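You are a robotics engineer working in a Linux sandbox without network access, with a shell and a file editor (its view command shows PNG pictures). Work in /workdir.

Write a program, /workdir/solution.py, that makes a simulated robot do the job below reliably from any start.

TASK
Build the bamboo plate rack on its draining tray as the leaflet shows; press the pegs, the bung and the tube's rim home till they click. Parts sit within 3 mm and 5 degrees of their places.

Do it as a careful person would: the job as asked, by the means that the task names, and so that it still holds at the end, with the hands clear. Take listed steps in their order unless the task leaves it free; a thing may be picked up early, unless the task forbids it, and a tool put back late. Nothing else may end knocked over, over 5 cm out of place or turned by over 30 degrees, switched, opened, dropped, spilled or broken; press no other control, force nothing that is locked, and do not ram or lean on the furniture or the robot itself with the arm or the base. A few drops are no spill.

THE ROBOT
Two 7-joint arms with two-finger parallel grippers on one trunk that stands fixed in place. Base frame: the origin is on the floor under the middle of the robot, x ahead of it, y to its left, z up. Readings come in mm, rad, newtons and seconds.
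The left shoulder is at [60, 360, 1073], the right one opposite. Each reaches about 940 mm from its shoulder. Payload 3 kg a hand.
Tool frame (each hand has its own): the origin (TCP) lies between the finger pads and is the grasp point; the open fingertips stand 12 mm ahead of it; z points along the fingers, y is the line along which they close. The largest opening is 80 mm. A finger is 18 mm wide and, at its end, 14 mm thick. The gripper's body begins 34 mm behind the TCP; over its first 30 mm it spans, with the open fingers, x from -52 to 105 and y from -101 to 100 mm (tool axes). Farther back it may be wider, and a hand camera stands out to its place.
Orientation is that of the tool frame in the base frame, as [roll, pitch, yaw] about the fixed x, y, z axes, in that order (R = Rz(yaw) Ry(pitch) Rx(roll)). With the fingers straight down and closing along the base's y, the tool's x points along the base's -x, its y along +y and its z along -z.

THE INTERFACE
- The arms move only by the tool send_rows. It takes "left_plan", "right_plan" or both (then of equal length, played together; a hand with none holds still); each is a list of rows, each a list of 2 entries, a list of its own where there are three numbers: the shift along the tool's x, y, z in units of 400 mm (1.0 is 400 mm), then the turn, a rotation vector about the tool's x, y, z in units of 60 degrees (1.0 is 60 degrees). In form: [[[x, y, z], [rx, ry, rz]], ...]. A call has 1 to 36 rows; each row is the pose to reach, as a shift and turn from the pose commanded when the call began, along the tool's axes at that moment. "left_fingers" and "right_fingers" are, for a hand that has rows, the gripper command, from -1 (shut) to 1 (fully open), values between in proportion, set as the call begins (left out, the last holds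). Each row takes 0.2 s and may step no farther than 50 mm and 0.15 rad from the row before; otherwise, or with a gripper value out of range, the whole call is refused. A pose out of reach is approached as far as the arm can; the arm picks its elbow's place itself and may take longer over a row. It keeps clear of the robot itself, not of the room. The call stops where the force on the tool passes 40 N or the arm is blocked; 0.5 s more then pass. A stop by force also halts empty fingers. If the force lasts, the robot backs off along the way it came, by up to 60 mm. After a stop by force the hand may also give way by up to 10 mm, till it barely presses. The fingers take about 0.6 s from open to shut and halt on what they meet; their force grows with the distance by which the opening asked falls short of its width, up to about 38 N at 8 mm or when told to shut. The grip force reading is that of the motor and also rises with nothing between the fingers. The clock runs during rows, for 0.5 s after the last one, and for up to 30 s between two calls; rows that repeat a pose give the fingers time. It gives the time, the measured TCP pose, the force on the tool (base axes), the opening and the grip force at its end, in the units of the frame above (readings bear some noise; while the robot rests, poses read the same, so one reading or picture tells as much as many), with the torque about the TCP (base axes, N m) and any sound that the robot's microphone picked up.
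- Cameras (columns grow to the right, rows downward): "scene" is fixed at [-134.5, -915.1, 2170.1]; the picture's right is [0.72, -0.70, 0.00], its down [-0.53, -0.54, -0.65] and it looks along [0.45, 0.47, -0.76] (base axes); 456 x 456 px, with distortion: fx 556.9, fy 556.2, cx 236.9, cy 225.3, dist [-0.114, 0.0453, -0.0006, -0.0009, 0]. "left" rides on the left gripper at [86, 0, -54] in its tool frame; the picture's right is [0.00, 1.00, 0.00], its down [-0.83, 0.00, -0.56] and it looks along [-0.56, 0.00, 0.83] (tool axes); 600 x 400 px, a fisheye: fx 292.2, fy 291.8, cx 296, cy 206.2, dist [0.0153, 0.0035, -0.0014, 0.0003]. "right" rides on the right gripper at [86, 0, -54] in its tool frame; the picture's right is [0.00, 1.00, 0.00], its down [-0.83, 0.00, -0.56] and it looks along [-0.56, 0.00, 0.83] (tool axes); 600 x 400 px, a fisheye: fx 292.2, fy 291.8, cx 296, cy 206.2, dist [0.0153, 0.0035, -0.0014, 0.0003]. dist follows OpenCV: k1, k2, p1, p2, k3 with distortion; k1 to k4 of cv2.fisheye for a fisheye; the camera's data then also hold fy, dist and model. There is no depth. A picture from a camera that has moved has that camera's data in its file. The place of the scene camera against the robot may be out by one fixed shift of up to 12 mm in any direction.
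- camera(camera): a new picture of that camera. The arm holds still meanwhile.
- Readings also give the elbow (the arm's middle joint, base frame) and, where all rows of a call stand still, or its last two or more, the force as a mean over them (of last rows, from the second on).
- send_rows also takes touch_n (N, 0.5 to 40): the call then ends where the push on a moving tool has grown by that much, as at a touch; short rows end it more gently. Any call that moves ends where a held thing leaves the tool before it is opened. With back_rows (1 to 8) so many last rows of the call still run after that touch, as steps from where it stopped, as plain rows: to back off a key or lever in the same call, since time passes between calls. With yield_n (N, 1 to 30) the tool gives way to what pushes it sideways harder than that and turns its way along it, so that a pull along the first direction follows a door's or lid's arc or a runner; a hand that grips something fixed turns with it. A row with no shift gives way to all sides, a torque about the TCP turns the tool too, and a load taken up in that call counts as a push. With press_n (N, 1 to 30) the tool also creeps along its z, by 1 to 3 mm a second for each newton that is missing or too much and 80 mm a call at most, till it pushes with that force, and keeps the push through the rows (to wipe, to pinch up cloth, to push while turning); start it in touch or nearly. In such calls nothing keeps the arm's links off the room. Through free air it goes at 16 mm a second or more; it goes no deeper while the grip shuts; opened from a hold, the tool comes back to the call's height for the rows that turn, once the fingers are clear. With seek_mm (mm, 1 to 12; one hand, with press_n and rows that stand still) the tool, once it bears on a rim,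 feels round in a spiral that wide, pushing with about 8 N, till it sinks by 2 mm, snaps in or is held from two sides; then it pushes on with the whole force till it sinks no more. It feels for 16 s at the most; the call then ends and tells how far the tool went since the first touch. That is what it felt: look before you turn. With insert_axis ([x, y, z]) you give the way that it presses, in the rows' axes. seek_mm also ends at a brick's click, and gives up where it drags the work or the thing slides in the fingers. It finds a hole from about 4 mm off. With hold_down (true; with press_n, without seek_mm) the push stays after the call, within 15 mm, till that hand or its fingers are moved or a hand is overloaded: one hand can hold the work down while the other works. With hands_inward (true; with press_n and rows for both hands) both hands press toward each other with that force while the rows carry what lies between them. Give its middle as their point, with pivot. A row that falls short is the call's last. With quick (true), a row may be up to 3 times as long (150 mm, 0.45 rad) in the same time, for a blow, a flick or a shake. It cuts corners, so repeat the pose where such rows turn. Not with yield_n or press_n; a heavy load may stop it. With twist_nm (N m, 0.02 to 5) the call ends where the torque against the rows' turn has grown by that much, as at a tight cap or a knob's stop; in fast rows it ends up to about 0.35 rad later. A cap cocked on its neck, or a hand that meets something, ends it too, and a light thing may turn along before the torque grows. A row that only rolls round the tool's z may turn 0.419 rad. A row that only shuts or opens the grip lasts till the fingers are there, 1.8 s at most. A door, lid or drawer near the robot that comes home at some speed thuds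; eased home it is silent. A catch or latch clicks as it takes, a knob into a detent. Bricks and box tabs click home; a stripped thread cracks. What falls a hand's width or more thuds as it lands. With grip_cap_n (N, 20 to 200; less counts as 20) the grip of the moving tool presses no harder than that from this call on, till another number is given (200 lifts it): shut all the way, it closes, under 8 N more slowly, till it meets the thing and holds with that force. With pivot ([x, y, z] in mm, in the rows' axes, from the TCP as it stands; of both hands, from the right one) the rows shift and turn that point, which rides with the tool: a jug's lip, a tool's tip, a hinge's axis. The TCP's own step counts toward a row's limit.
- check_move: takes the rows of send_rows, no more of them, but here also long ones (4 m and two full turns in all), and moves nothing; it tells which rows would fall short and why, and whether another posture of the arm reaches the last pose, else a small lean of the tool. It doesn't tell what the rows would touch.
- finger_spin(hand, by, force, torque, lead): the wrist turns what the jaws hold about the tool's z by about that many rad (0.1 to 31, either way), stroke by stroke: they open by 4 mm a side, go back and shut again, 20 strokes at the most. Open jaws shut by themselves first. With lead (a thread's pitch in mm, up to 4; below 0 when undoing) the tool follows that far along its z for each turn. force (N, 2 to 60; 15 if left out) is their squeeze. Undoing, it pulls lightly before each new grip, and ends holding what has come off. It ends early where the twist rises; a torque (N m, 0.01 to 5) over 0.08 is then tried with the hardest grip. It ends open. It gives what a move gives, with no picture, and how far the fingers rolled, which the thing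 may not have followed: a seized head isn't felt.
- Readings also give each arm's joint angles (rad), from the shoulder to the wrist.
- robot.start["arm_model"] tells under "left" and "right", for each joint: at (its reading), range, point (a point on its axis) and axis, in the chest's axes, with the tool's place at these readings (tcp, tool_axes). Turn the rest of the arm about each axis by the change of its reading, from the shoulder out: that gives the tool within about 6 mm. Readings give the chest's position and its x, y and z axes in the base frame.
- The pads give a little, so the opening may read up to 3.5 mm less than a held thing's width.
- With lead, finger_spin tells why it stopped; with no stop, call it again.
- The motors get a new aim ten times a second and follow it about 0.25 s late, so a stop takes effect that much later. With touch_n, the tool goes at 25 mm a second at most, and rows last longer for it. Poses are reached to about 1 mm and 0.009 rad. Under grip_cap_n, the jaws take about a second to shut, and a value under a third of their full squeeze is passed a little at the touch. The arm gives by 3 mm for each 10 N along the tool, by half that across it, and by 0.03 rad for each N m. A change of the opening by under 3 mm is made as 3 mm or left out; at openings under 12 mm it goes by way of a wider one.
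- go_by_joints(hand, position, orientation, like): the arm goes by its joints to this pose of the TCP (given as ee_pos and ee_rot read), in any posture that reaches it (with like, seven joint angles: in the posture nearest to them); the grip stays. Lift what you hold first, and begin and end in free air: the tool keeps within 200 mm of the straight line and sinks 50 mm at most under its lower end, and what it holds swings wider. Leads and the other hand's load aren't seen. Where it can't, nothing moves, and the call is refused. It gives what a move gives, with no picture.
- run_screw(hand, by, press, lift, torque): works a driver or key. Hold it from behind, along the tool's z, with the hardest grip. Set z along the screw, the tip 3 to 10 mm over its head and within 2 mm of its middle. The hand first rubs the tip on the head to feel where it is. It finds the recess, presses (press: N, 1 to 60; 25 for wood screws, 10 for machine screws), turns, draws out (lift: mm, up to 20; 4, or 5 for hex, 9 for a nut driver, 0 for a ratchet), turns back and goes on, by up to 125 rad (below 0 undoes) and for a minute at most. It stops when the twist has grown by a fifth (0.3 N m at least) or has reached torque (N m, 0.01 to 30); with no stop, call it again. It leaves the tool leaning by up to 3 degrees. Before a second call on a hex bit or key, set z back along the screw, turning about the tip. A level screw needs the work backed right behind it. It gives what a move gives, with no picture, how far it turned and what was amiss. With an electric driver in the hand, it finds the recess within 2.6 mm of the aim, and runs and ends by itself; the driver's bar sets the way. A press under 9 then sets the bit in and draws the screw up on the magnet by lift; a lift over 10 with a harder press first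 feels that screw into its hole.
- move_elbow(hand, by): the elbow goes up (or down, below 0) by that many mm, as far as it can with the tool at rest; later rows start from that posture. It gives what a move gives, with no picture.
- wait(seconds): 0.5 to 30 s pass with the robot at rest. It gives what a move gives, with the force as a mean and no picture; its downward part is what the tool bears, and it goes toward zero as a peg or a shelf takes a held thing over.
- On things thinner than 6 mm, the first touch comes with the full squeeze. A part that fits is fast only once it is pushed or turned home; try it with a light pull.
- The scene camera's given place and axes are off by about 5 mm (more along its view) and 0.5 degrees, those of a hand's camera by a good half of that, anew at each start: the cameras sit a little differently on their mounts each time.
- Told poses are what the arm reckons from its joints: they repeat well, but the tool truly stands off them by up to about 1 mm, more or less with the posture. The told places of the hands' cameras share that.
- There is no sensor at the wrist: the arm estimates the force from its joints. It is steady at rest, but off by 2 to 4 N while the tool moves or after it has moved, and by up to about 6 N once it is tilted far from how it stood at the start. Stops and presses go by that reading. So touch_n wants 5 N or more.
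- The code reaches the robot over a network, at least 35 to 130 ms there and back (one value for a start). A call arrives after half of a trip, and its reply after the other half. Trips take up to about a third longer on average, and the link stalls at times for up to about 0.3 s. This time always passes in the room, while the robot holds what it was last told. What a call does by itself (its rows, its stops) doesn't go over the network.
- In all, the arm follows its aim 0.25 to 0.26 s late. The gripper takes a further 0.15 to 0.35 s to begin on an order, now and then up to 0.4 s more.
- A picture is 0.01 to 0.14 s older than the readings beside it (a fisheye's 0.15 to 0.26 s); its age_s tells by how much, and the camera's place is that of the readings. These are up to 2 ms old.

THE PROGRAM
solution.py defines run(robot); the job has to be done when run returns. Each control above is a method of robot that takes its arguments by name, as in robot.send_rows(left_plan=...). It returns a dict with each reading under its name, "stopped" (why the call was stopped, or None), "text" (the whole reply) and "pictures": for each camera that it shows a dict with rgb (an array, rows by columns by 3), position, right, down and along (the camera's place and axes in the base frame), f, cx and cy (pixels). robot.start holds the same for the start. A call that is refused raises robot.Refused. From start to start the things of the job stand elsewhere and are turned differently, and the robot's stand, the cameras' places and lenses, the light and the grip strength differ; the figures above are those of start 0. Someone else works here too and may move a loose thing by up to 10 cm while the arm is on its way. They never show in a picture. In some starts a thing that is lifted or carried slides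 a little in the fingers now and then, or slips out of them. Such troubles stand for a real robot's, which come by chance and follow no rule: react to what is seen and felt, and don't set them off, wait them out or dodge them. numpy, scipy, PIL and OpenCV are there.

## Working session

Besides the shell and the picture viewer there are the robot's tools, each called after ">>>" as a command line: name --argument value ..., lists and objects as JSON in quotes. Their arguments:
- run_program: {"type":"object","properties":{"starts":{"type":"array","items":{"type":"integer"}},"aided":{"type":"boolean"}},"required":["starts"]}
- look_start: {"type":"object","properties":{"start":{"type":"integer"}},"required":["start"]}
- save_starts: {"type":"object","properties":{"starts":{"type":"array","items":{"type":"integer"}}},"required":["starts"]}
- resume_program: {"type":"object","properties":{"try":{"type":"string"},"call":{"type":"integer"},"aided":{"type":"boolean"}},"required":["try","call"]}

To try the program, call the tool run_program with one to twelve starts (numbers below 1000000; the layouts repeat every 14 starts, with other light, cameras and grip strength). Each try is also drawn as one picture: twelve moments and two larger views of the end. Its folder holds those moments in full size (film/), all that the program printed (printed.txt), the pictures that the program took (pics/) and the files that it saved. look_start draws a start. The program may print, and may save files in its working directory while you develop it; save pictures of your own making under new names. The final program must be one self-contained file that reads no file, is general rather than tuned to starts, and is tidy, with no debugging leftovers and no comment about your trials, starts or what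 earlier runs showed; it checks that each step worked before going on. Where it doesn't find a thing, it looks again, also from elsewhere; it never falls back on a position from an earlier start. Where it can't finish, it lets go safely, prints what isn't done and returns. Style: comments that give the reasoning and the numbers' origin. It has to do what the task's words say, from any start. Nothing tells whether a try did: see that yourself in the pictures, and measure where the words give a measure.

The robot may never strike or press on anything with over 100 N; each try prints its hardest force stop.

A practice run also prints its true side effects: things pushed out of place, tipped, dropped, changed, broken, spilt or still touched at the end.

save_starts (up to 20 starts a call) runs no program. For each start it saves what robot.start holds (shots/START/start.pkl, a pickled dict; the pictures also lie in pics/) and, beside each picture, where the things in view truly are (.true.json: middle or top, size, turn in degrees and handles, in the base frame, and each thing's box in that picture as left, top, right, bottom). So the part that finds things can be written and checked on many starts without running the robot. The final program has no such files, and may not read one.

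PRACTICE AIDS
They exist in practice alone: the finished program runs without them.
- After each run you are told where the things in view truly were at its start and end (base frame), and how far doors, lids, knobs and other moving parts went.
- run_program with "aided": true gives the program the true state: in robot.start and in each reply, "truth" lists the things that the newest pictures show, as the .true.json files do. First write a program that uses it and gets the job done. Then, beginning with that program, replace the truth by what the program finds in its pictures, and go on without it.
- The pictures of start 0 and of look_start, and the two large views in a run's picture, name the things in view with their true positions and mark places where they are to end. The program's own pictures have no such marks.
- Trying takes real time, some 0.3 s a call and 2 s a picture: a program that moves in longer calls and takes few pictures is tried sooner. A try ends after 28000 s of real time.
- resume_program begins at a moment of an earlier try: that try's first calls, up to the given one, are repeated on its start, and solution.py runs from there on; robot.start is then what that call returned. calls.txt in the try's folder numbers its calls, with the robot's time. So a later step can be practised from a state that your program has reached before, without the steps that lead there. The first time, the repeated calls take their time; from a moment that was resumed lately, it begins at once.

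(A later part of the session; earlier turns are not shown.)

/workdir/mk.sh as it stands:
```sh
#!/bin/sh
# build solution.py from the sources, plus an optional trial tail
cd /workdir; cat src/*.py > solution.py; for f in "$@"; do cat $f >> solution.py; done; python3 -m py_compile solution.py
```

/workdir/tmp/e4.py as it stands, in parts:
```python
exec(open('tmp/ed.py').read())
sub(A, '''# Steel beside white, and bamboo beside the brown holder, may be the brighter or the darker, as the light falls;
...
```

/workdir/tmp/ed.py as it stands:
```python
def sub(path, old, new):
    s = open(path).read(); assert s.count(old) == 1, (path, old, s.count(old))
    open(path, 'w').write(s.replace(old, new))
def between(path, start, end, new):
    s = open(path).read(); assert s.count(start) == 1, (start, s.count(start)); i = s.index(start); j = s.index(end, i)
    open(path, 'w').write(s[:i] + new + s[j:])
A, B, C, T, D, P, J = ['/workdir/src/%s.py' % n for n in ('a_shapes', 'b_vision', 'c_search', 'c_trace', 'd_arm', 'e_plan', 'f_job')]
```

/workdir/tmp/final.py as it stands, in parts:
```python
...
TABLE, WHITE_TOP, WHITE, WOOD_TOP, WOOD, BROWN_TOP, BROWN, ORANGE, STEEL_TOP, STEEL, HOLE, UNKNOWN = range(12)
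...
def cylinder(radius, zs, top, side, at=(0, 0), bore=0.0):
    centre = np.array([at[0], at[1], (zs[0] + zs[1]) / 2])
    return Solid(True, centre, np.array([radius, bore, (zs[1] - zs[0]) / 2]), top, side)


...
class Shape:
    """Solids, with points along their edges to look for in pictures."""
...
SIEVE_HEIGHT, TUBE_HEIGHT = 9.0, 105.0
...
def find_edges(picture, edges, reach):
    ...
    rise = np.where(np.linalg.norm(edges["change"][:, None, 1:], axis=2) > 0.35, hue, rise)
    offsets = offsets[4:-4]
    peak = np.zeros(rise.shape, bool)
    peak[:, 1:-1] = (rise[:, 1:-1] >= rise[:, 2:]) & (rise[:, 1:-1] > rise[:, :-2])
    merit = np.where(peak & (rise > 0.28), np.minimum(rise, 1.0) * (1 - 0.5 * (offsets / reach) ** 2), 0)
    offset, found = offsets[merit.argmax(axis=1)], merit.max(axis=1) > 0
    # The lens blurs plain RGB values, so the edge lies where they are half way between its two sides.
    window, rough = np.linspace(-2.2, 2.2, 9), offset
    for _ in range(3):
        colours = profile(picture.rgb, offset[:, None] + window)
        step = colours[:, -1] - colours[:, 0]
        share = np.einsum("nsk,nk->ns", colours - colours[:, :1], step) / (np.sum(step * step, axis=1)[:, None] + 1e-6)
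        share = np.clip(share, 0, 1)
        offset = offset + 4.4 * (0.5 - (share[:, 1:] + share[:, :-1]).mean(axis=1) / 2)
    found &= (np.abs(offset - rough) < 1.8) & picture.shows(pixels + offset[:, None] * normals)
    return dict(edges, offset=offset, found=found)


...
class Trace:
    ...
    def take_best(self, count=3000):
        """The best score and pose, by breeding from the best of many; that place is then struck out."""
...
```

```bash
cd /workdir && python3 - <<'EOF'
exec(open('tmp/ed.py').read())
sub(T,"    for _ in range(3):\n        score, pose = trace.take_best()","    for _ in range(4):\n        score, pose = trace.take_best()")
EOF
python3 fin.py tmp/final.py && awk 'length>120 {print FILENAME":"FNR": "$0}' tmp/final.py; cat src/e_plan.py
```

```text
2399 lines; 3 over 120: [(243, 124), (514, 121), (1652, 122)]
tmp/final.py:243:     "sieve": Shape([cylinder(26.8, (1.6, SIEVE_HEIGHT), STEEL_TOP, STEEL), cylinder(25, (0, 1.6), STEEL, STEEL)], step=2.0),
tmp/final.py:514:                  weight=np.minimum(length, 4.0) / 4.0 * np.where(plain, 1.0, 0.3), on_green=(sides == TABLE).any(axis=1))
tmp/final.py:1652:             best = min(best, (rated.min(), arm, tools[rated.argmin()], stroke, slide.presses), key=lambda entry: entry[0])


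# ----------------------------------------------------------------------------
# Planning: which hand takes a part, and how, so that it can also put it down.
# ----------------------------------------------------------------------------

# width: across the jaws; play: how much wider they open on the way in and out; tip: of the fingers above the part's
# underside; period: the turn after which it fits its seat again; entry: how far it sinks into the seat before release;
# within: a height over that place that it gets under only inside the seat, past any bevel or step at the edge.
Grip = namedtuple("Grip", "width play tip period entry within")
GRIPS = {
    "foot": Grip(20.0, 18.0, 8.0, 180, BRACKET_TOP - TRAY_FLOOR, 2.3),
    "rail": Grip(22.0, 20.0, 6.0, 180, FOOT_HEIGHT - FOOT_NOTCH_FLOOR + RAIL_NOTCH, 4.5),
    "peg": Grip(13.0, 8.0, 50.0, 15, TENON, 8.4),
    "bung": Grip(21.0, 17.0, 9.5, 15, BUNG_STEM, 4.5),
    "sieve": Grip(53.6, 14.4, 4.0, 15, 3.0, 1.8),
    "tube": Grip(54.0, 18.0, 80.0, 15, SOCKET_TOP - TRAY_FLOOR - SIEVE_HEIGHT, 4.5),
    "rim": Grip(59.6, 14.4, 2.0, 180, RIM_SKIRT, 5.0),
}
# The fingers don't fit into the socket beside the sieve, so it sinks the rest of the way by itself.
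SIEVE_FALL = SOCKET_TOP - TRAY_FLOOR - GRIPS["sieve"].entry
TILTS = (0.0, 20.0, 27.0, 34.0, 40.0, 45.0, 50.0)
MOST_TILT = 53.0  # beyond it the hand's body meets the table
LOOK_HEIGHT = 45.0  # of the tool above a grasp, for the picture before it
DETOUR = 2.0  # the cost of putting a part down on the way and taking it anew

# hold: the tool in the part's frame; pick and put: how the part leans in the jaws, from how it lay and from its goal.
Plan = namedtuple("Plan", "cost arm hold width pick goal put")
NO_PLAN = Plan(np.inf, *[None] * 6)


def cheapest(plans):
    return min([NO_PLAN, *plans], key=lambda plan: plan.cost)


def shortfall(value, least, wish):
    """0 at the wish and above, 1 at the least that will do, endless below it."""
    return np.where(value < least, np.inf, np.maximum((wish - value) / (wish - least), 0) ** 2)


def hand_for(kind, width=None):
    """The room that the hand takes up as it opens and closes on a part."""
    return hand_points(width or GRIPS[kind].width, GRIPS[kind].play)


def rate_hand(tools, hand, scene):
    """How tight the room is for the hand's points at each of these poses."""
    world, is_tip = apply_all(tools, hand), hand[:, 2] > -10
    tips, body = world[:, is_tip], world[:, ~is_tip]
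    # The fingertips have to work close over the table and the rack. Heights are known to 1 mm, places only to 3.
    rack = [thing for thing in scene if thing.lineage()[-1].kind == "tray" and thing.kind != "peg"]
    under = np.minimum(clearance(tips, 0, rack, 1.0), tips[..., 2].min(axis=1) - TABLE_Z)
    beside = clearance(tips + 3 * UP, 0, rack, 4.5)
    room = np.min([clearance(tips, 0, [thing for thing in scene if thing not in rack], 12.0),
                   clearance(body, 2, scene, 12.0), body[..., 2].min(axis=1) - TABLE_Z], axis=0)
    able = (under >= 0.5) & (-tools[:, 2, 2] >= np.cos(np.radians(MOST_TILT)))
    return np.where(able, shortfall(room, 2.5, 12) + 3 * shortfall(beside, 0.5, 4.5), np.inf)


def rate(arm, tools, hand, scene):
    """How awkward each tool pose is for the arm, among these things."""
    shape, tools = tools.shape[:-2], tools.reshape(-1, 4, 4)
    cost = np.zeros(len(tools))
    for poses in (raised(tools, LOOK_HEIGHT), tools):
        reach, bend, roll, balls = arm.posture(poses)
        cost = np.maximum(cost, shortfall(reach, 4, 30) + shortfall(bend, 5, 35) + shortfall(roll, 22, 45))
    marks = np.array([(0, -25, 0), (0, 25, 0), (0, 0, -40)])
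    for failed in arm.failures:  # what did not work once is better tried some other way
        apart = np.linalg.norm(apply_all(tools - failed, marks), axis=-1).max(axis=1)
        cost += np.exp(-(apart / 25) ** 2)
    able = np.isfinite(cost)
    cost[able] += (rate_hand(tools[able], hand, scene)
                   + shortfall(clearance(balls[able], WRIST_RADIUS, scene, 12.0), 2.5, 12))
    return cost.reshape(shape)


def rate_own_room(kind, holds, wish):
    """How near the hand's body comes to the part that it holds."""
    points = hand_points(GRIPS[kind].width)
    return shortfall(clearance(apply_all(holds, points[points[:, 2] < -30]), 0, [Thing(kind, np.eye(4))]), 3, wish)


def resting_places(kind, posture, yaws, scene, table):
    """Free places on the table for a part in this posture, and how cramped or near the edge each is."""
    spots = itertools.product(range(540, 861, 40), range(-560, 561, 40), yaws)
    places = np.array([pose_of((x, y, 0), yaw) for x, y, yaw in spots]) @ posture
    points = SHAPES[kind].points
    points = apply_all(places, points[::len(points) // 40])
    costs = (shortfall(clearance(points, 0, scene, 130.0), 22, 130)
             + shortfall(inside(table, points).min(axis=1), 20, 130))
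    return places[np.isfinite(costs)], costs[np.isfinite(costs)]


# -- upright parts ------------------------------------------------------------


def tip_depth(tilt):
    """How far the fingers' lowest corner (12 mm ahead, 9 mm aside) lies under the TCP."""
    return 12 * np.cos(np.radians(tilt)) + 9 * np.abs(np.sin(np.radians(tilt)))


@functools.cache
def holds_of(kind):
    """Tool poses in the part's frame (by yaw, then all the rest), and how much less good each is."""
    offsets = np.arange(-90, 91, 15) if kind == "rail" else (-62, -15, 0, 15, 62) if kind == "foot" else [0]
    # With the camera lowered the seat is seen poorly; but a peg wedged in among others may leave no choice.
    choices = list(itertools.product(TILTS + (-20.0,) * (kind == "peg"), offsets))
    holds = np.array([tool_pose((offset, 0, GRIPS[kind].tip + tip_depth(tilt)), 0, tilt) for tilt, offset in choices])
    costs = np.array([0.3 * (tilt / 45) ** 2 + 0.5 * (offset / 90) ** 2 + 1.5 * (tilt < 0) for tilt, offset in choices])
    turns = np.array([pose_of(yaw=yaw) for yaw in range(0, 360, 180 if kind in BARS else 15)])
    return turns[:, None] @ holds, costs + rate_own_room(kind, holds, 6)


def rolls_of(kind):
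    """A bar at the end of the reach may be taken or set down leaning: 12 degrees gain 40 mm.

    So leaning, a foot has 0.9 mm to spare between its brackets, a rail only 0.4 in its notches.
    """
    angles = (0, -6, 6, -12, 12) if kind in BARS else (0,)
    rolls = [pose_of((0, 0, 3 + 10 * abs(np.sin(np.radians(angle)))), roll=angle) @ pose_of((0, 0, -3))
             for angle in angles]
    return np.array(rolls), (np.array(angles) / (7 if kind == "rail" else 10)) ** 2


def rate_holds(arm, kind, pose, holds, scene):
    """The cost of each hold on a part at this pose, and the best roll for it."""
    rolls, costs = rolls_of(kind)
    rated = rate(arm, pose @ rolls[:, None, None] @ holds, hand_for(kind), scene)
    rated += costs[:, None, None]
    return rated.min(axis=0), rolls[rated.argmin(axis=0)]


def rate_picks(arms, kind, pose, scene):
    """For each arm and hold, the cost of taking a part from this pose, and the roll to take it with."""
    holds, costs = holds_of(kind)
    rated = {arm: rate_holds(arm, kind, pose, holds, scene) for arm in arms}
    return {arm: (picks + costs, rolls) for arm, (picks, rolls) in rated.items()}


def release_pose(goal):
    return raised(goal.pose, SIEVE_FALL * (goal.kind == "sieve" and goal.parent is not None))


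def rate_puts(arms, goal, scene):
    """The same for setting a part down."""
    return {arm: rate_holds(arm, goal.kind, release_pose(goal), holds_of(goal.kind)[0], scene) for arm in arms}


def least_of(rated):
    return min(costs.min() for costs, _ in rated.values())


def combine(part, picks, goal, puts):
    """The best plan from these costs. The part may arrive turned by any multiple of its period."""
    holds, grip, plans = holds_of(part.kind)[0], GRIPS[part.kind], []
    for arm, turn in itertools.product(picks, range(0, 360, grip.period)):
        put_costs, put_rolls = (np.roll(values, -turn * len(holds) // 360, axis=0) for values in puts[arm])
        spin = pose_of(yaw=turn)
        total = picks[arm][0] + put_costs + abs(wrapped(yaw_of(goal.pose @ spin) - yaw_of(part.pose))) / 5000
        best = np.unravel_index(total.argmin(), total.shape)
        turned_goal = Thing(part.kind, goal.pose @ spin, parent=goal.parent)
        plans.append(Plan(total[best], arm, holds[best], grip.width, picks[arm][1][best],
                          turned_goal, inverse(spin) @ put_rolls[best] @ spin))
    return cheapest(plans)


def plan_move(arms, part, seat, scene, table):
    """How to take an upright part, and where to: its seat, or a resting place if no one hold serves both ends."""
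    kind = part.kind
    picks, puts = rate_picks(arms, kind, part.pose, scene), rate_puts(arms, seat, scene)
    best = combine(part, picks, seat, puts)
    least = DETOUR + least_of(picks) + least_of(puts)
    if np.isinf(least_of(puts)):
        raise Trouble(f"no hand can get at the {kind}'s place")
    if kind == "peg" or best.cost <= least:  # a peg does not stand safely by itself
        return best
    yaws = range(0, 180, 30) if kind in BARS else range(0, 180, 60) if kind == "rim" else (0,)
    places, _ = resting_places(kind, raised(np.eye(4), TABLE_Z), yaws, scene, table)
    # Both arms reach best in the middle of the table's near side.
    for pose in sorted(places, key=lambda pose: np.hypot(pose[0, 3] - 500, pose[1, 3]))[:60]:
        rest = Thing(kind, pose)
        first = combine(part, picks, rest, rate_puts(arms, rest, scene))
        if first.cost + DETOUR < best.cost:
            second = combine(rest, rate_picks(arms, kind, pose, scene), seat, puts)
            best = cheapest([best, first._replace(cost=first.cost + DETOUR + second.cost)])
        if best.cost < least + 0.5:
            break
    return best


# -- fallen parts -------------------------------------------------------------
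# Near the table the hand can tilt by some 45 degrees either way about the line that the jaws close along,
# but hardly at all about any other. So a part is righted by quarter turns about that line.

PAD = np.array(list(itertools.product(range(-9, 10, 2), [0], range(-12, 13, 2))), float)
INNER_PAD = PAD[(np.abs(PAD) <= (7, 0, 10)).all(axis=1)]  # 2 mm inside its edges


def turns_to_go(kind, pose):
    """How many quarter turns a part is from upright; a bar on its side or back has to go by way of its end."""
    along, _, up = pose[2, :3]
    half_way = abs(along) > 0.7 if kind in BARS else up > -0.7
    return 0 if up > 0.7 else 1 if half_way else 2


def laid(kind, closing):
    """The part's pose with its middle at the origin, its axis along x, and this direction in it along y."""
    pose, axis = np.eye(4), AXES[kind]
    closing = unit(closing - axis * (closing @ axis))
    pose[:3, :3] = axis, closing, np.cross(axis, closing)
    return pose @ pose_of(-SHAPES[kind].middle)


def closings_of(part):
    """The directions in a part that the jaws could close along, as it lies."""
    up = part.pose[2, :3]
    if part.kind in BARS:
        return [direction for direction in np.vstack([np.eye(3)[1:], -np.eye(3)[1:]]) if abs(direction @ up) < 0.75]
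    # A lying one may be taken with the hand rolled by up to 35 degrees about it, which gains reach.
    angles = np.arctan2(up[1], up[0]) + np.radians(np.add.outer((0, 180), (0, 30, 55, 70, 90, 110, 125, 150))).ravel()
    return [direction for direction in np.c_[np.cos(angles), np.sin(angles), 0 * angles] if abs(direction @ up) < 0.6]


def rate_contact(kind, holds, width, pad):
    """How poorly these points of the pads hold a part, so far apart: a long patch in their middle does best."""
    touch = np.all([distance_to(Thing(kind, np.eye(4)), apply_all(holds, pad + (0, side * width / 2, 0))) < 0.01
                    for side in (-1, 1)], axis=0)
    shares = touch / np.maximum(touch.sum(axis=1, keepdims=True), 1)
    centres = shares @ pad
    length = np.sqrt(12 * np.maximum(shares @ np.sum(pad ** 2, axis=1) - np.sum(centres ** 2, axis=1), 0))
    return shortfall(length, 5, 18) + 0.5 * np.sum(centres ** 2, axis=1) / 10 ** 2


def pinches(kind, closing, width, pose):
    """The holds along this closing direction that clear the table at this pose, and how poorly each holds."""
    frame, half = laid(kind, closing), np.ptp(SHAPES[kind].points @ AXES[kind]) / 2
    step = max(3, half / 6)
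    spots = itertools.product(np.arange(-6, 7) * step, [0], range(-15, 16, 3))
    spots = np.array([pose_of(spot) for spot in spots])
    holds = inverse(frame) @ spots[:, None] @ np.array([tool_pose((0, 0, 0), 0, tilt) for tilt in range(0, 360, 5)])
    holds = holds[-(pose @ holds)[..., 2, 2] > np.cos(np.radians(MOST_TILT))]
    costs = rate_contact(kind, holds, width - 0.2, INNER_PAD)
    if kind == "peg":  # if need be it is nipped by the very fingertips, which have to get down to its axis
        costs = np.minimum(costs, 4 + rate_contact(kind, holds, width - 0.2, PAD))
    costs += 0.5 * ((frame @ holds)[:, 0, 3] / 90) ** 2  # best of all near the part's middle
    holds, costs = holds[np.isfinite(costs)], costs[np.isfinite(costs)]
    costs += 2 * rate_own_room(kind, holds, 18)  # the hand must not brush a bar that stands on its end
    able = np.isfinite(costs + rate_hand(pose @ holds, hand_for(kind, width), []))
    return holds[able], costs[able]


def postures_of(kind, closing):
    """Each way to set a part down over the origin with this direction level: its pose, its lean, and the cost."""
    shape = SHAPES[kind]
    for quarter in range(4):
        pose = rested(kind, pose_of(pitch=90 * quarter) @ laid(kind, closing))
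        # A small, low part rights itself from a lean; the bung, which tips soonest, from 24 degrees.
        # The sieve on its edge does so from 9, and only leaning does it keep the hand's camera off the table.
        squat = kind not in BARS + ("peg",) and np.ptp(apply(pose, shape.points)[:, 2]) < 25
        for lean in (0, -6, 6, -12, 12) if squat else (0, -5, 5) if kind == "sieve" else (0,):
            leaning = rested(kind, turned(pose, pose_of(pitch=lean), (0, 0, TABLE_Z)))
            yield pose, inverse(pose) @ leaning, 2 * DETOUR * (1 + turns_to_go(kind, pose)) + abs(lean) / 20


def turns_of(part):
    """Each way to close the jaws on a part: width, the lean they give it, holds, and the postures to leave it in.

    With each posture come its lean and the cost of each hold, as far as the table alone decides that.
    """
    kind = part.kind
    for closing in closings_of(part):
        width = np.ptp(part.shape.points @ closing) if kind in BARS else GRIPS[kind].width
        direction = part.pose[:3, :3] @ closing
        # The jaws may close level on a bar that leans sideways; they turn it as they do.
        slope = np.arcsin(direction[2])
        for angle in (0, slope) if kind in BARS and abs(slope) > 0.05 else (0,):
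            pose = turned(part.pose, from_twist(np.r_[0, 0, 0, angle * unit(np.cross(UP, direction))]), part.middle)
            holds, costs = pinches(kind, closing, width, pose)
            if len(holds):
                yield width, inverse(part.pose) @ pose, holds, [
                    (posture, lean, costs + abs(angle) + abs(slope) + cost
                     + rate_hand(posture @ lean @ holds, hand_for(kind, width), []))
                    for posture, lean, cost in postures_of(kind, closing)]


def find_rest(arms, plan, part, scene, table):
    """Complete a plan, whose goal is as yet a posture over the origin, with a roomy place near by."""
    kind, hand = part.kind, hand_for(part.kind, plan.width)
    places, costs = resting_places(kind, plan.goal.pose, range(0, 360, 30), scene, table)
    costs += np.linalg.norm(places[:, :2, 3] - part.middle[:2], axis=1) / 600
    costs += rate(plan.arm, places @ plan.put @ plan.hold, hand, scene)
    for failed in plan.arm.failures:  # something unseen may stand there
        costs += 2 * np.exp(-(np.linalg.norm(places[:, :2, 3] - failed[:2, 3], axis=1) / 120) ** 2)
    if not np.isfinite(costs).any():
        return NO_PLAN
    best = np.argsort(costs)[:300]
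    places, costs, to_go = places[best], costs[best], turns_to_go(kind, plan.goal.pose)
    if to_go:  # a hand has to be able to turn it further from there
        onward = [holds[rated.argmin()] for _, _, holds, endings in turns_of(plan.goal) for posture, _, rated in endings
                  if turns_to_go(kind, posture) < to_go and np.isfinite(rated).any()]
        retakes = [rate(arm, places @ hold, hand, scene) for arm in arms for hold in onward]
        costs += np.min(retakes, axis=0) if retakes else np.inf
    return plan._replace(cost=plan.cost + costs.min(), goal=Thing(kind, places[costs.argmin()]))


def plan_turn(arms, part, scene, table):
    """Take a part however it lies, and set it down in the open, a quarter turn nearer to upright if that can be."""
    plans = {}
    for (width, pick, holds, endings), arm in itertools.product(turns_of(part), arms):
        picks = rate(arm, part.pose @ pick @ holds, hand_for(part.kind, width), scene)
        for posture, lean, costs in endings:
            best = (picks + costs).argmin()
            plan = Plan(picks[best] + costs[best], arm, holds[best], width, pick, Thing(part.kind, posture), lean)
            key = arm, turns_to_go(part.kind, posture)
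            plans[key] = cheapest([plans.get(key, NO_PLAN), plan])
    best = NO_PLAN
    for plan in sorted(plans.values(), key=lambda plan: plan.cost):
        if plan.cost < best.cost:
            best = cheapest([best, find_rest(arms, plan, part, scene, table)])
    return best


def plan_aside(arms, part, scene, table):
    """Where to set down a part that is already in the hand."""
    arm, hold = part.parent, inverse(part.local)
    closing = np.round(hold[:3, 1]) if part.kind in BARS else hold[:3, 1]
    plans = [Plan(cost, arm, hold, arm.gap, None, Thing(part.kind, posture), lean)
             for posture, lean, cost in postures_of(part.kind, closing)]
    return cheapest(find_rest(arms, plan, part, scene, table) for plan in plans)


def plan_step(arms, part, seat, scene, table):
    """The next move that brings a part nearer to its seat."""
    scene = [thing for thing in scene if thing is not part]
    is_ready = seat.parent and not turns_to_go(part.kind, part.pose)
    plan = plan_move(arms, part, seat, scene, table) if is_ready else NO_PLAN
    return plan if plan.arm else plan_turn(arms, part, scene, table)


# -- pressing and sliding -----------------------------------------------------


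def pressing_on(spot, yaws=range(0, 360, 15), tilts=TILTS):
    """Tool poses with the fingertips bearing on a spot from above, and how much less good each is."""
    choices = np.array(list(itertools.product(yaws, tilts)))
    # A tilted finger bears with its lower edge.
    tools = [tool_pose(spot, yaw, tilt) @ pose_of((9 * (tilt > 0), 0, -12)) for yaw, tilt in choices]
    return np.array(tools), (choices[:, 1] / 45) ** 2


def plan_push(arms, seat, offsets, opening, scene):
    """An arm, and the tool pose at which its fingertips would bear on the top of a part in this seat.

    Of the offsets along the part, the first will be used if it can be.
    """
    best = (np.inf, None, None)
    for (rank, offset), arm in itertools.product(enumerate(offsets), arms):
        tools, costs = pressing_on(apply(seat.pose, (offset, 0, seat.shape.high[2])))
        costs += 3 * rank + rate(arm, tools, hand_points(opening), scene)
        costs += np.linalg.norm(tools - arm.tool, axis=1) @ [0.05, 0.05, 0.05, 1 / 300]  # from where the hand is
        best = min(best, (costs.min(), arm, tools[costs.argmin()]), key=lambda entry: entry[0])
    return best[1:]


# A way to slide a part: how it lies as it goes, the direction, and the tool poses to start from, with their costs.
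Slide = namedtuple("Slide", "pose way tools costs presses")


def drags_of(part):
    """The shut fingertips may press on a part's top and draw it any way."""
    points = part.points
    tops = points[points[:, 2] > points[:, 2].max() - 0.5]
    middle, presses = tops.mean(axis=0), []
    for spot in [middle, *(middle + 0.8 * (RANDOM.permutation(tops)[:6] - middle))]:
        tools, costs = pressing_on(spot)  # the farther from its middle, the more it will swing round
        presses += zip(costs / 3 + np.linalg.norm(spot - middle) / 60, tools)
    costs, tools = map(np.array, zip(*presses))
    return [Slide(part.pose, pose_of(yaw=yaw)[:3, 0], tools, costs, True) for yaw in range(0, 360, 20)]


def shoves_of(peg):
    """Fingertips only skid along a lying peg. So they push it from behind, or lie flat on it and roll it."""
    for quarter in range(4):
        for askew in (0,) if quarter % 2 else range(-21, 22, 7):  # the walls of a narrow gap turn it their way
            pose = turned(peg.pose, pose_of(yaw=askew), peg.middle)
            yaws = np.degrees(np.arctan2(pose[1, 2], pose[0, 2])) + 90 * np.arange(quarter, quarter + 4)
            way = pose_of(yaw=yaws[0])[:3, 0]
            rear = peg.middle - 6.5 * way if quarter % 2 else apply(pose, (0, 0, PEG_HEIGHT * quarter / 2))
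            tools, costs = pressing_on(rear - 19 * way, yaws)
            # They reach 3 mm under its axis, or else stay high enough to pass over the tray's wall.
            yield Slide(pose, way, np.vstack([raised(tools, -3), raised(tools, 2.5)]),
                        np.r_[costs, costs + 1] / 3 + abs(askew) / 10, False)
            if quarter % 2:
                yield Slide(pose, way, *pressing_on(peg.middle + 6.5 * UP, yaws, [0]), True)


def plan_drag(arms, part, scene, table):
    """How to slide a part that no hand can take toward where one can: arm, tool pose, stroke, and whether to press."""
    best, is_peg = (np.inf, None, None, None, None), part.kind == "peg"
    holds = [(width, pick @ hold) for width, pick, holds, _ in turns_of(part) for hold in holds]
    if np.ptp(part.points[:, 2]) > 60 or not holds:  # a tall one would only fall over
        return best[1:]
    hand = hand_for(part.kind, max(width for width, _ in holds))
    holds = np.array([holds[index][1] for index in RANDOM.permutation(len(holds))[:300]])
    for slide, length in itertools.product((shoves_of if is_peg else drags_of)(part), (12, 25, 50, 80, 120, 170)):
        shift, points = length * slide.way, apply(slide.pose, part.shape.points)
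        on_way = points + np.linspace(2 * UP, shift + 2 * UP, length // 4)[1:, None]
        if clearance(on_way, 0, scene).min() < -1 or inside(table, points + shift).min() < 0:
            continue
        cost = length / 60 + min(rate(arm, shifted(slide.pose, shift) @ holds, hand, scene).min() for arm in arms)
        # A peg may stray or jam, so it goes by short strokes. It rolls half as far as the fingers go.
        stroke = slide.way * min(2 * length if slide.presses else length + 7, 45) if is_peg else shift
        for arm in arms if cost < best[0] else ():
            rated = cost + slide.costs + rate(arm, slide.tools, hand_points(0), scene + [part] * (not slide.presses))
            tools, rated = slide.tools[np.argsort(rated)[:100]], np.sort(rated)[:100]
            rated += np.maximum(*(rate(arm, shifted(tools, stroke / by), hand_points(0), scene) for by in (1, 2)))
            best = min(best, (rated.min(), arm, tools[rated.argmin()], stroke, slide.presses), key=lambda entry: entry[0])
    return best[1:]


WALL_WIDTH, WALL_OPENING = 3.0, 16.0


def wall_holds():
    """Pinches of the tray's wall away from brackets, boss and socket, the fingertips 1.5 mm over its floor."""
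    x, y = np.array(TRAY_HALF) - WALL_WIDTH / 2
    spots = [(along, sign * y, 0) for along in (-90, -40, 10) for sign in (-1, 1)] + [(-x, 0, 90), (x, -20, 90)]
    return np.array([tool_pose((x, y, TRAY_FLOOR + 1.5 + tip_depth(tilt)), yaw + turn, tilt)
                     for (x, y, yaw), turn, tilt in itertools.product(spots, (0, 180), (0, 20, 34))])


def reach_cost(arms, pose):
    """How awkward the worst seat would be with the tray at this pose. The hand brings the sieve past the pegs."""
    tray = Thing("tray", pose)
    pegs = [Thing("peg", pose @ rail @ peg) for rail in SEATS["rail"] for peg in SEATS["peg"]]
    return max(least_of(rate_puts(arms, Thing(kind, pose @ seat, parent=tray), [tray] + pegs * (kind == "sieve")))
               for kind in ("bung", "foot", "rail", "sieve") for seat in SEATS[kind])


def plan_pull(arms, tray, origin, scene, table):
    """A short, free slide of the tray that brings all seats into easy reach, if one is needed: arm, hold and shift."""
    best = (reach_cost(arms, tray.pose), None, None, None)
    if best[0] < 1.2:
        return best[1:]
    others, tools = [thing for thing in scene if tray not in thing.lineage()], tray.pose @ wall_holds()
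    hand = hand_points(WALL_OPENING)
    starts = {arm: rate(arm, tools, hand, [thing for thing in scene if thing is not tray]) for arm in arms}
    for length, heading in itertools.product((32, 47, 60, 80), range(135, 226, 15)):
        shift = apply(pose_of(yaw=heading), (length, 0, 0))
        # If it can be helped, the tray stays within 5 cm of where it was found.
        cost = (length / 100) ** 2 + 3 * (np.linalg.norm(tray.middle + shift - origin) > 50)
        on_way = [Thing("tray", shifted(tray.pose, share * shift)) for share in (0.5, 1)]
        if (cost >= best[0] or inside(table, on_way[-1].points).min() < 5
                or any(overlaps(thing, others, depth=-4.0) for thing in on_way)):
            continue
        cost += reach_cost(arms, on_way[-1].pose)
        for arm in arms if cost < best[0] else ():
            rated = cost + np.maximum(starts[arm], rate(arm, shifted(tools, shift), hand, others))
            best = min(best, (rated.min(), arm, wall_holds()[rated.argmin()], shift), key=lambda entry: entry[0])
    return best[1:]
```

```bash
cd /workdir && cat > tmp/e5.py <<'EOF'
exec(open('tmp/ed.py').read())
sub(A,'''    "sieve": Shape([cylinder(26.8, (1.6, SIEVE_HEIGHT), STEEL_TOP, STEEL), cylinder(25, (0, 1.6), STEEL, STEEL)], step=2.0),
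''','''    "sieve": Shape([cylinder(26.8, (1.6, SIEVE_HEIGHT), STEEL_TOP, STEEL),
                    cylinder(25, (0, 1.6), STEEL, STEEL)], step=2.0),
''')
sub(B,'''np.where(plain, 1.0, 0.3), on_green=(sides == TABLE).any(axis=1))''','''np.where(plain, 1.0, 0.3),
                 on_green=(sides == TABLE).any(axis=1))''')
sub(P,'''            best = min(best, (rated.min(), arm, tools[rated.argmin()], stroke, slide.presses), key=lambda entry: entry[0])
''','''            if rated.min() < best[0]:
                best = rated.min(), arm, tools[rated.argmin()], stroke, slide.presses
''')
EOF
python3 tmp/e5.py && python3 fin.py tmp/final.py && ./mk.sh tmp/log.py && cat src/d_arm.py
```

```text
2402 lines; 0 over 120: []


# ----------------------------------------------------------------------------
# The arms: reach, the room that a hand takes up, and moves.
# ----------------------------------------------------------------------------

FINGERS_DOWN = pose_of(pitch=180.0)
# Link lengths from arm_model: upper arm, forearm, and the wrist's offsets across and along the tool.
UPPER_ARM, FOREARM, WRIST_ACROSS, WRIST_ALONG = 326.6, 392.7, 88.0, 207.0
LEAST_SPAN = 290.0  # from the shoulder to the wrist; the elbow meets its end at 200, and swings aside before that
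WRIST_RADIUS = 62.0  # of the balls that cover the wrist and the forearm
TABLE_REACH = 850.0  # from under a shoulder: about so far can a small part be taken off the table, however it lies
FULL_OPENING = 80.0


class Trouble(Exception):
    """A step did not work. It may name a thing that is to be looked for because of it."""

    def __init__(self, what, thing=None):
        super().__init__(what)
        self.thing = thing


def tool_pose(position, yaw, tilt=0.0, roll=0.0):
    """At yaw 0 the camera is on the robot's side of the fingers; tilt above 0 raises the camera."""
    return pose_of(position, yaw, tilt, roll) @ FINGERS_DOWN


@functools.cache
def hand_points(gap, play=0.0):
    """Points on the hand (tool frame), measured in pictures by the other hand; the fingers may open by play more."""
    def block(xs, ys, zs, step):
        axes = [np.linspace(*ends, int(np.ceil(abs(ends[1] - ends[0]) / step)) + 1) for ends in (xs, ys, zs)]
        return np.stack(np.meshgrid(*axes), axis=-1).reshape(-1, 3)

    # The body's front, the box on its back, and the camera.
    parts = [block(both(19), both(92), (-34, -34), 12), block(both(26), both(102), (-48, -48), 14),
             block((-52, -28), both(16), (-43, -88), 16), block((80, 112), both(14), (-66, -78), 12),
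             block((88, 100), both(14), (-47, -47), 10)]
    for sign in (-1, 1):
        parts.append(block((sign * 26, sign * 26), both(100), (-64, -100), 18))
        parts.append(block((sign * 31, sign * 31), both(95), (-122, -122), 18))
        inner, outer = gap / 2, (gap + play) / 2
        for half, ys, zs, step in ((9, (0, 14), (-6, 4), 10), (9, (0, 14), (12, 12), 3),
                                   (9.5, (10, 20), (-18, -18), 8), (10, (8, 26), (-29, -29), 10)):
            parts.append(block(both(half), (sign * (inner + ys[0]), sign * (outer + ys[1])), zs, step))
    return np.vstack(parts)


class Arm:
    def __init__(self, link, side):
        self.link, self.side = link, side
        self.sign = 1 if side == "left" else -1
        model, start = link.robot.start["arm_model"][side], link.robot.start
        self.shoulder = np.array(start["chest position"]) + np.array(model["point"][0]) @ np.array(start["chest axes"])
        self.mount, self.last_picture = Mount(), None
        self.aim = self.tool  # the commanded pose, which rows start from
        self.failures = []  # tool poses at which taking or placing the present part did not work
        self.fell_short = False

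    def reading(self, name):
        return self.link.reply[f"{self.side}_{name}"]

    @property
    def tool(self):
        roll, pitch, yaw = np.degrees(self.reading("ee_rot"))
        return pose_of(self.reading("ee_pos"), yaw, pitch, roll)

    pose = tool  # a held thing rides on the tool

    @property
    def gap(self):
        return self.reading("finger_gap")

    @contextlib.contextmanager
    def trying(self, tool):
        """Remember this tool pose as a failure, unless all goes well."""
        self.failures.append(tool)
        yield tool
        self.failures.pop()

    def posture(self, tools):
        """Reach to spare (mm), wrist bend and roll to spare (degrees), and balls that cover the wrist.

        The arm is taken to lie in the plane of the shoulder and the tool's axis, where it reaches farthest.
        """
        axis, offset = tools[..., :3, 2], tools[..., :3, 3] - self.shoulder
        along = np.sum(offset * axis, axis=-1, keepdims=True)
        outward = unit(offset - along * axis)
        across = np.sum(offset * outward, axis=-1, keepdims=True)
        span = np.hypot(along - WRIST_ALONG, across - WRIST_ACROSS)
        at_wrist = np.arccos(np.clip((span ** 2 + FOREARM ** 2 - UPPER_ARM ** 2) / (2 * span * FOREARM), -1, 1))
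        # The forearm's axis passes 12 degrees off the line from the elbow to the wrist.
        bend = np.arctan2(across - WRIST_ACROSS, along - WRIST_ALONG) - at_wrist - np.radians(12)
        roll = np.degrees(np.arctan2(np.sum(outward * tools[..., :3, 1], axis=-1),
                                     -np.sum(outward * tools[..., :3, 0], axis=-1)))
        # The last joint turns from -119 to 209 degrees (mirrored on the left); the one before bends to -33.
        roll_spare = 164 - np.abs(wrapped(self.sign * roll - 45))
        tip, forearm = tools[..., :3, 3], np.cos(bend) * axis + np.sin(bend) * outward
        wrist, hinge = tip - WRIST_ALONG * axis - WRIST_ACROSS * outward, np.cross(axis, outward)
        balls = np.stack([tip - 140 * axis, tip - WRIST_ALONG * axis, wrist - 50 * hinge, wrist + 50 * hinge,
                          wrist - 90 * forearm, wrist - 180 * forearm], axis=-2)
        return (UPPER_ARM + FOREARM - span)[..., 0], np.degrees(bend[..., 0]) + 33, roll_spare, balls

    def heading(self, point):
        """The direction from the shoulder to a point, seen from above."""
        return np.degrees(np.arctan2(point[1] - self.shoulder[1], point[0] - self.shoulder[0]))

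    def angles(self, tool):
        """Yaw, tilt and roll, the yaw counted the way that the wrist can turn."""
        angles = Rotation.from_matrix((tool @ FINGERS_DOWN)[:3, :3]).as_euler("ZYX", degrees=True)
        middle = self.heading(tool[:3, 3]) - self.sign * 45
        angles[0] = middle + wrapped(angles[0] - middle)
        return angles

    def within_reach(self, tool, spare=12.0):
        """The pose, drawn toward the shoulder or pushed from it as far as reach, elbow and wrist demand."""
        inward = unit((self.shoulder - tool[:3, 3]) * [1, 1, 0])
        for _ in range(100):
            reach, bend, _, _ = self.posture(tool)
            if spare <= reach <= UPPER_ARM + FOREARM - LEAST_SPAN and bend >= 6:
                break
            tool = shifted(tool, 2 * inward if reach < spare else -2 * inward)
        return tool

    def line(self, start, end, step=40.0):
        """Poses on a straight way, close enough for rows."""
        first, last = (np.r_[tool[:3, 3], self.angles(tool)] for tool in (start, end))
        count = max(1, int(np.ceil(max(np.linalg.norm((last - first)[:3]) / step,
                                       np.linalg.norm((last - first)[3:]) / 7.5))))
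        return [tool_pose(values[:3], *values[3:]) for values in np.linspace(first, last, count + 1)[1:]]

    def through(self, poses, step):
        return [tool for pair in zip(poses, poses[1:]) for tool in self.line(*pair, step)]

    def rows(self, way):
        """Poses as rows: shifts in units of 400 mm and turns in units of 60 degrees, in the tool's axes."""
        twists = [to_twist(inverse(self.aim) @ tool) for tool in way]
        return [[list(twist[:3] / 400), list(twist[3:] / (np.pi / 3))] for twist in twists]

    def follow(self, way, opening=None, settle=0, **options):
        """Send the poses, 20 a call so that no call turns by half a turn; returns why it stopped, if it did."""
        way = list(way) + [way[-1]] * settle
        if opening is not None:
            options[f"{self.side}_fingers"] = float(np.clip(2 * opening / FULL_OPENING - 1, -1, 1))
        for first in range(0, len(way), 20):
            part = way[first:first + 20]
            step = to_twist(inverse(self.aim) @ part[0])
            if np.linalg.norm(step[:3]) > 49 or np.linalg.norm(step[3:]) > 0.148:
                self.fell_short = True
                return "the arm fell short of its way"
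            stopped = self.link.call("send_rows", **{f"{self.side}_plan": self.rows(part)}, **options)["stopped"]
            # The commanded pose is never told. Readings scatter about it by 0.3 mm, so they only nudge
            # its estimate, unless a stop or a press has put it somewhere else.
            miss = to_twist(inverse(part[-1]) @ self.tool)
            near = not stopped and np.linalg.norm(miss[:3]) < 1.5 and np.linalg.norm(miss[3:]) < 0.012
            self.aim = part[-1] @ from_twist(0.3 * miss) if near else self.tool
            if stopped:
                return stopped
        return None

    def set_fingers(self, opening):
        return self.follow([self.aim], opening, settle=4)

    @property
    def twisted(self):
        """Whether the upper arm or the forearm has rolled so far out of the arm's plane that joints meet their ends."""
        joints = self.reading("joint angles")
        return self.fell_short or abs(joints[2]) > 0.8 or abs(joints[4]) > 2.4

    def untwist(self, tool):
        """By the joints to the posture in that plane, for a tool that points down at yaw 0 in free air."""
        heading = float(-self.sign * np.radians(self.heading(tool[:3, 3])))
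        self.link.call("go_by_joints", hand=self.side, position=list(tool[:3, 3]), orientation=[np.pi, 0, np.pi],
                       like=[heading, 0.3, 0, 1.9, 0, 1.0, heading])
        self.aim, self.fell_short = self.tool, False

    def picture(self):
        data = self.link.call("camera", camera=self.side)["pictures"][self.side]
        self.last_picture = Picture(data, self.tool, self.gap, self.mount)
        return self.last_picture


class Link:
    """The robot, with its latest readings."""

    def __init__(self, robot):
        self.robot, self.reply = robot, dict(robot.start)
        self.clicks = 0

    def call(self, name, **arguments):
        try:
            reply = getattr(self.robot, name)(**arguments)
        except self.robot.Refused as refusal:
            raise Trouble(f"{name} was refused ({refusal})") from refusal
        self.reply.update(reply)
        self.clicks += sum(line.startswith("heard") and ("snap" in line or "click" in line)
                           for line in reply["text"].splitlines())
        return reply
```

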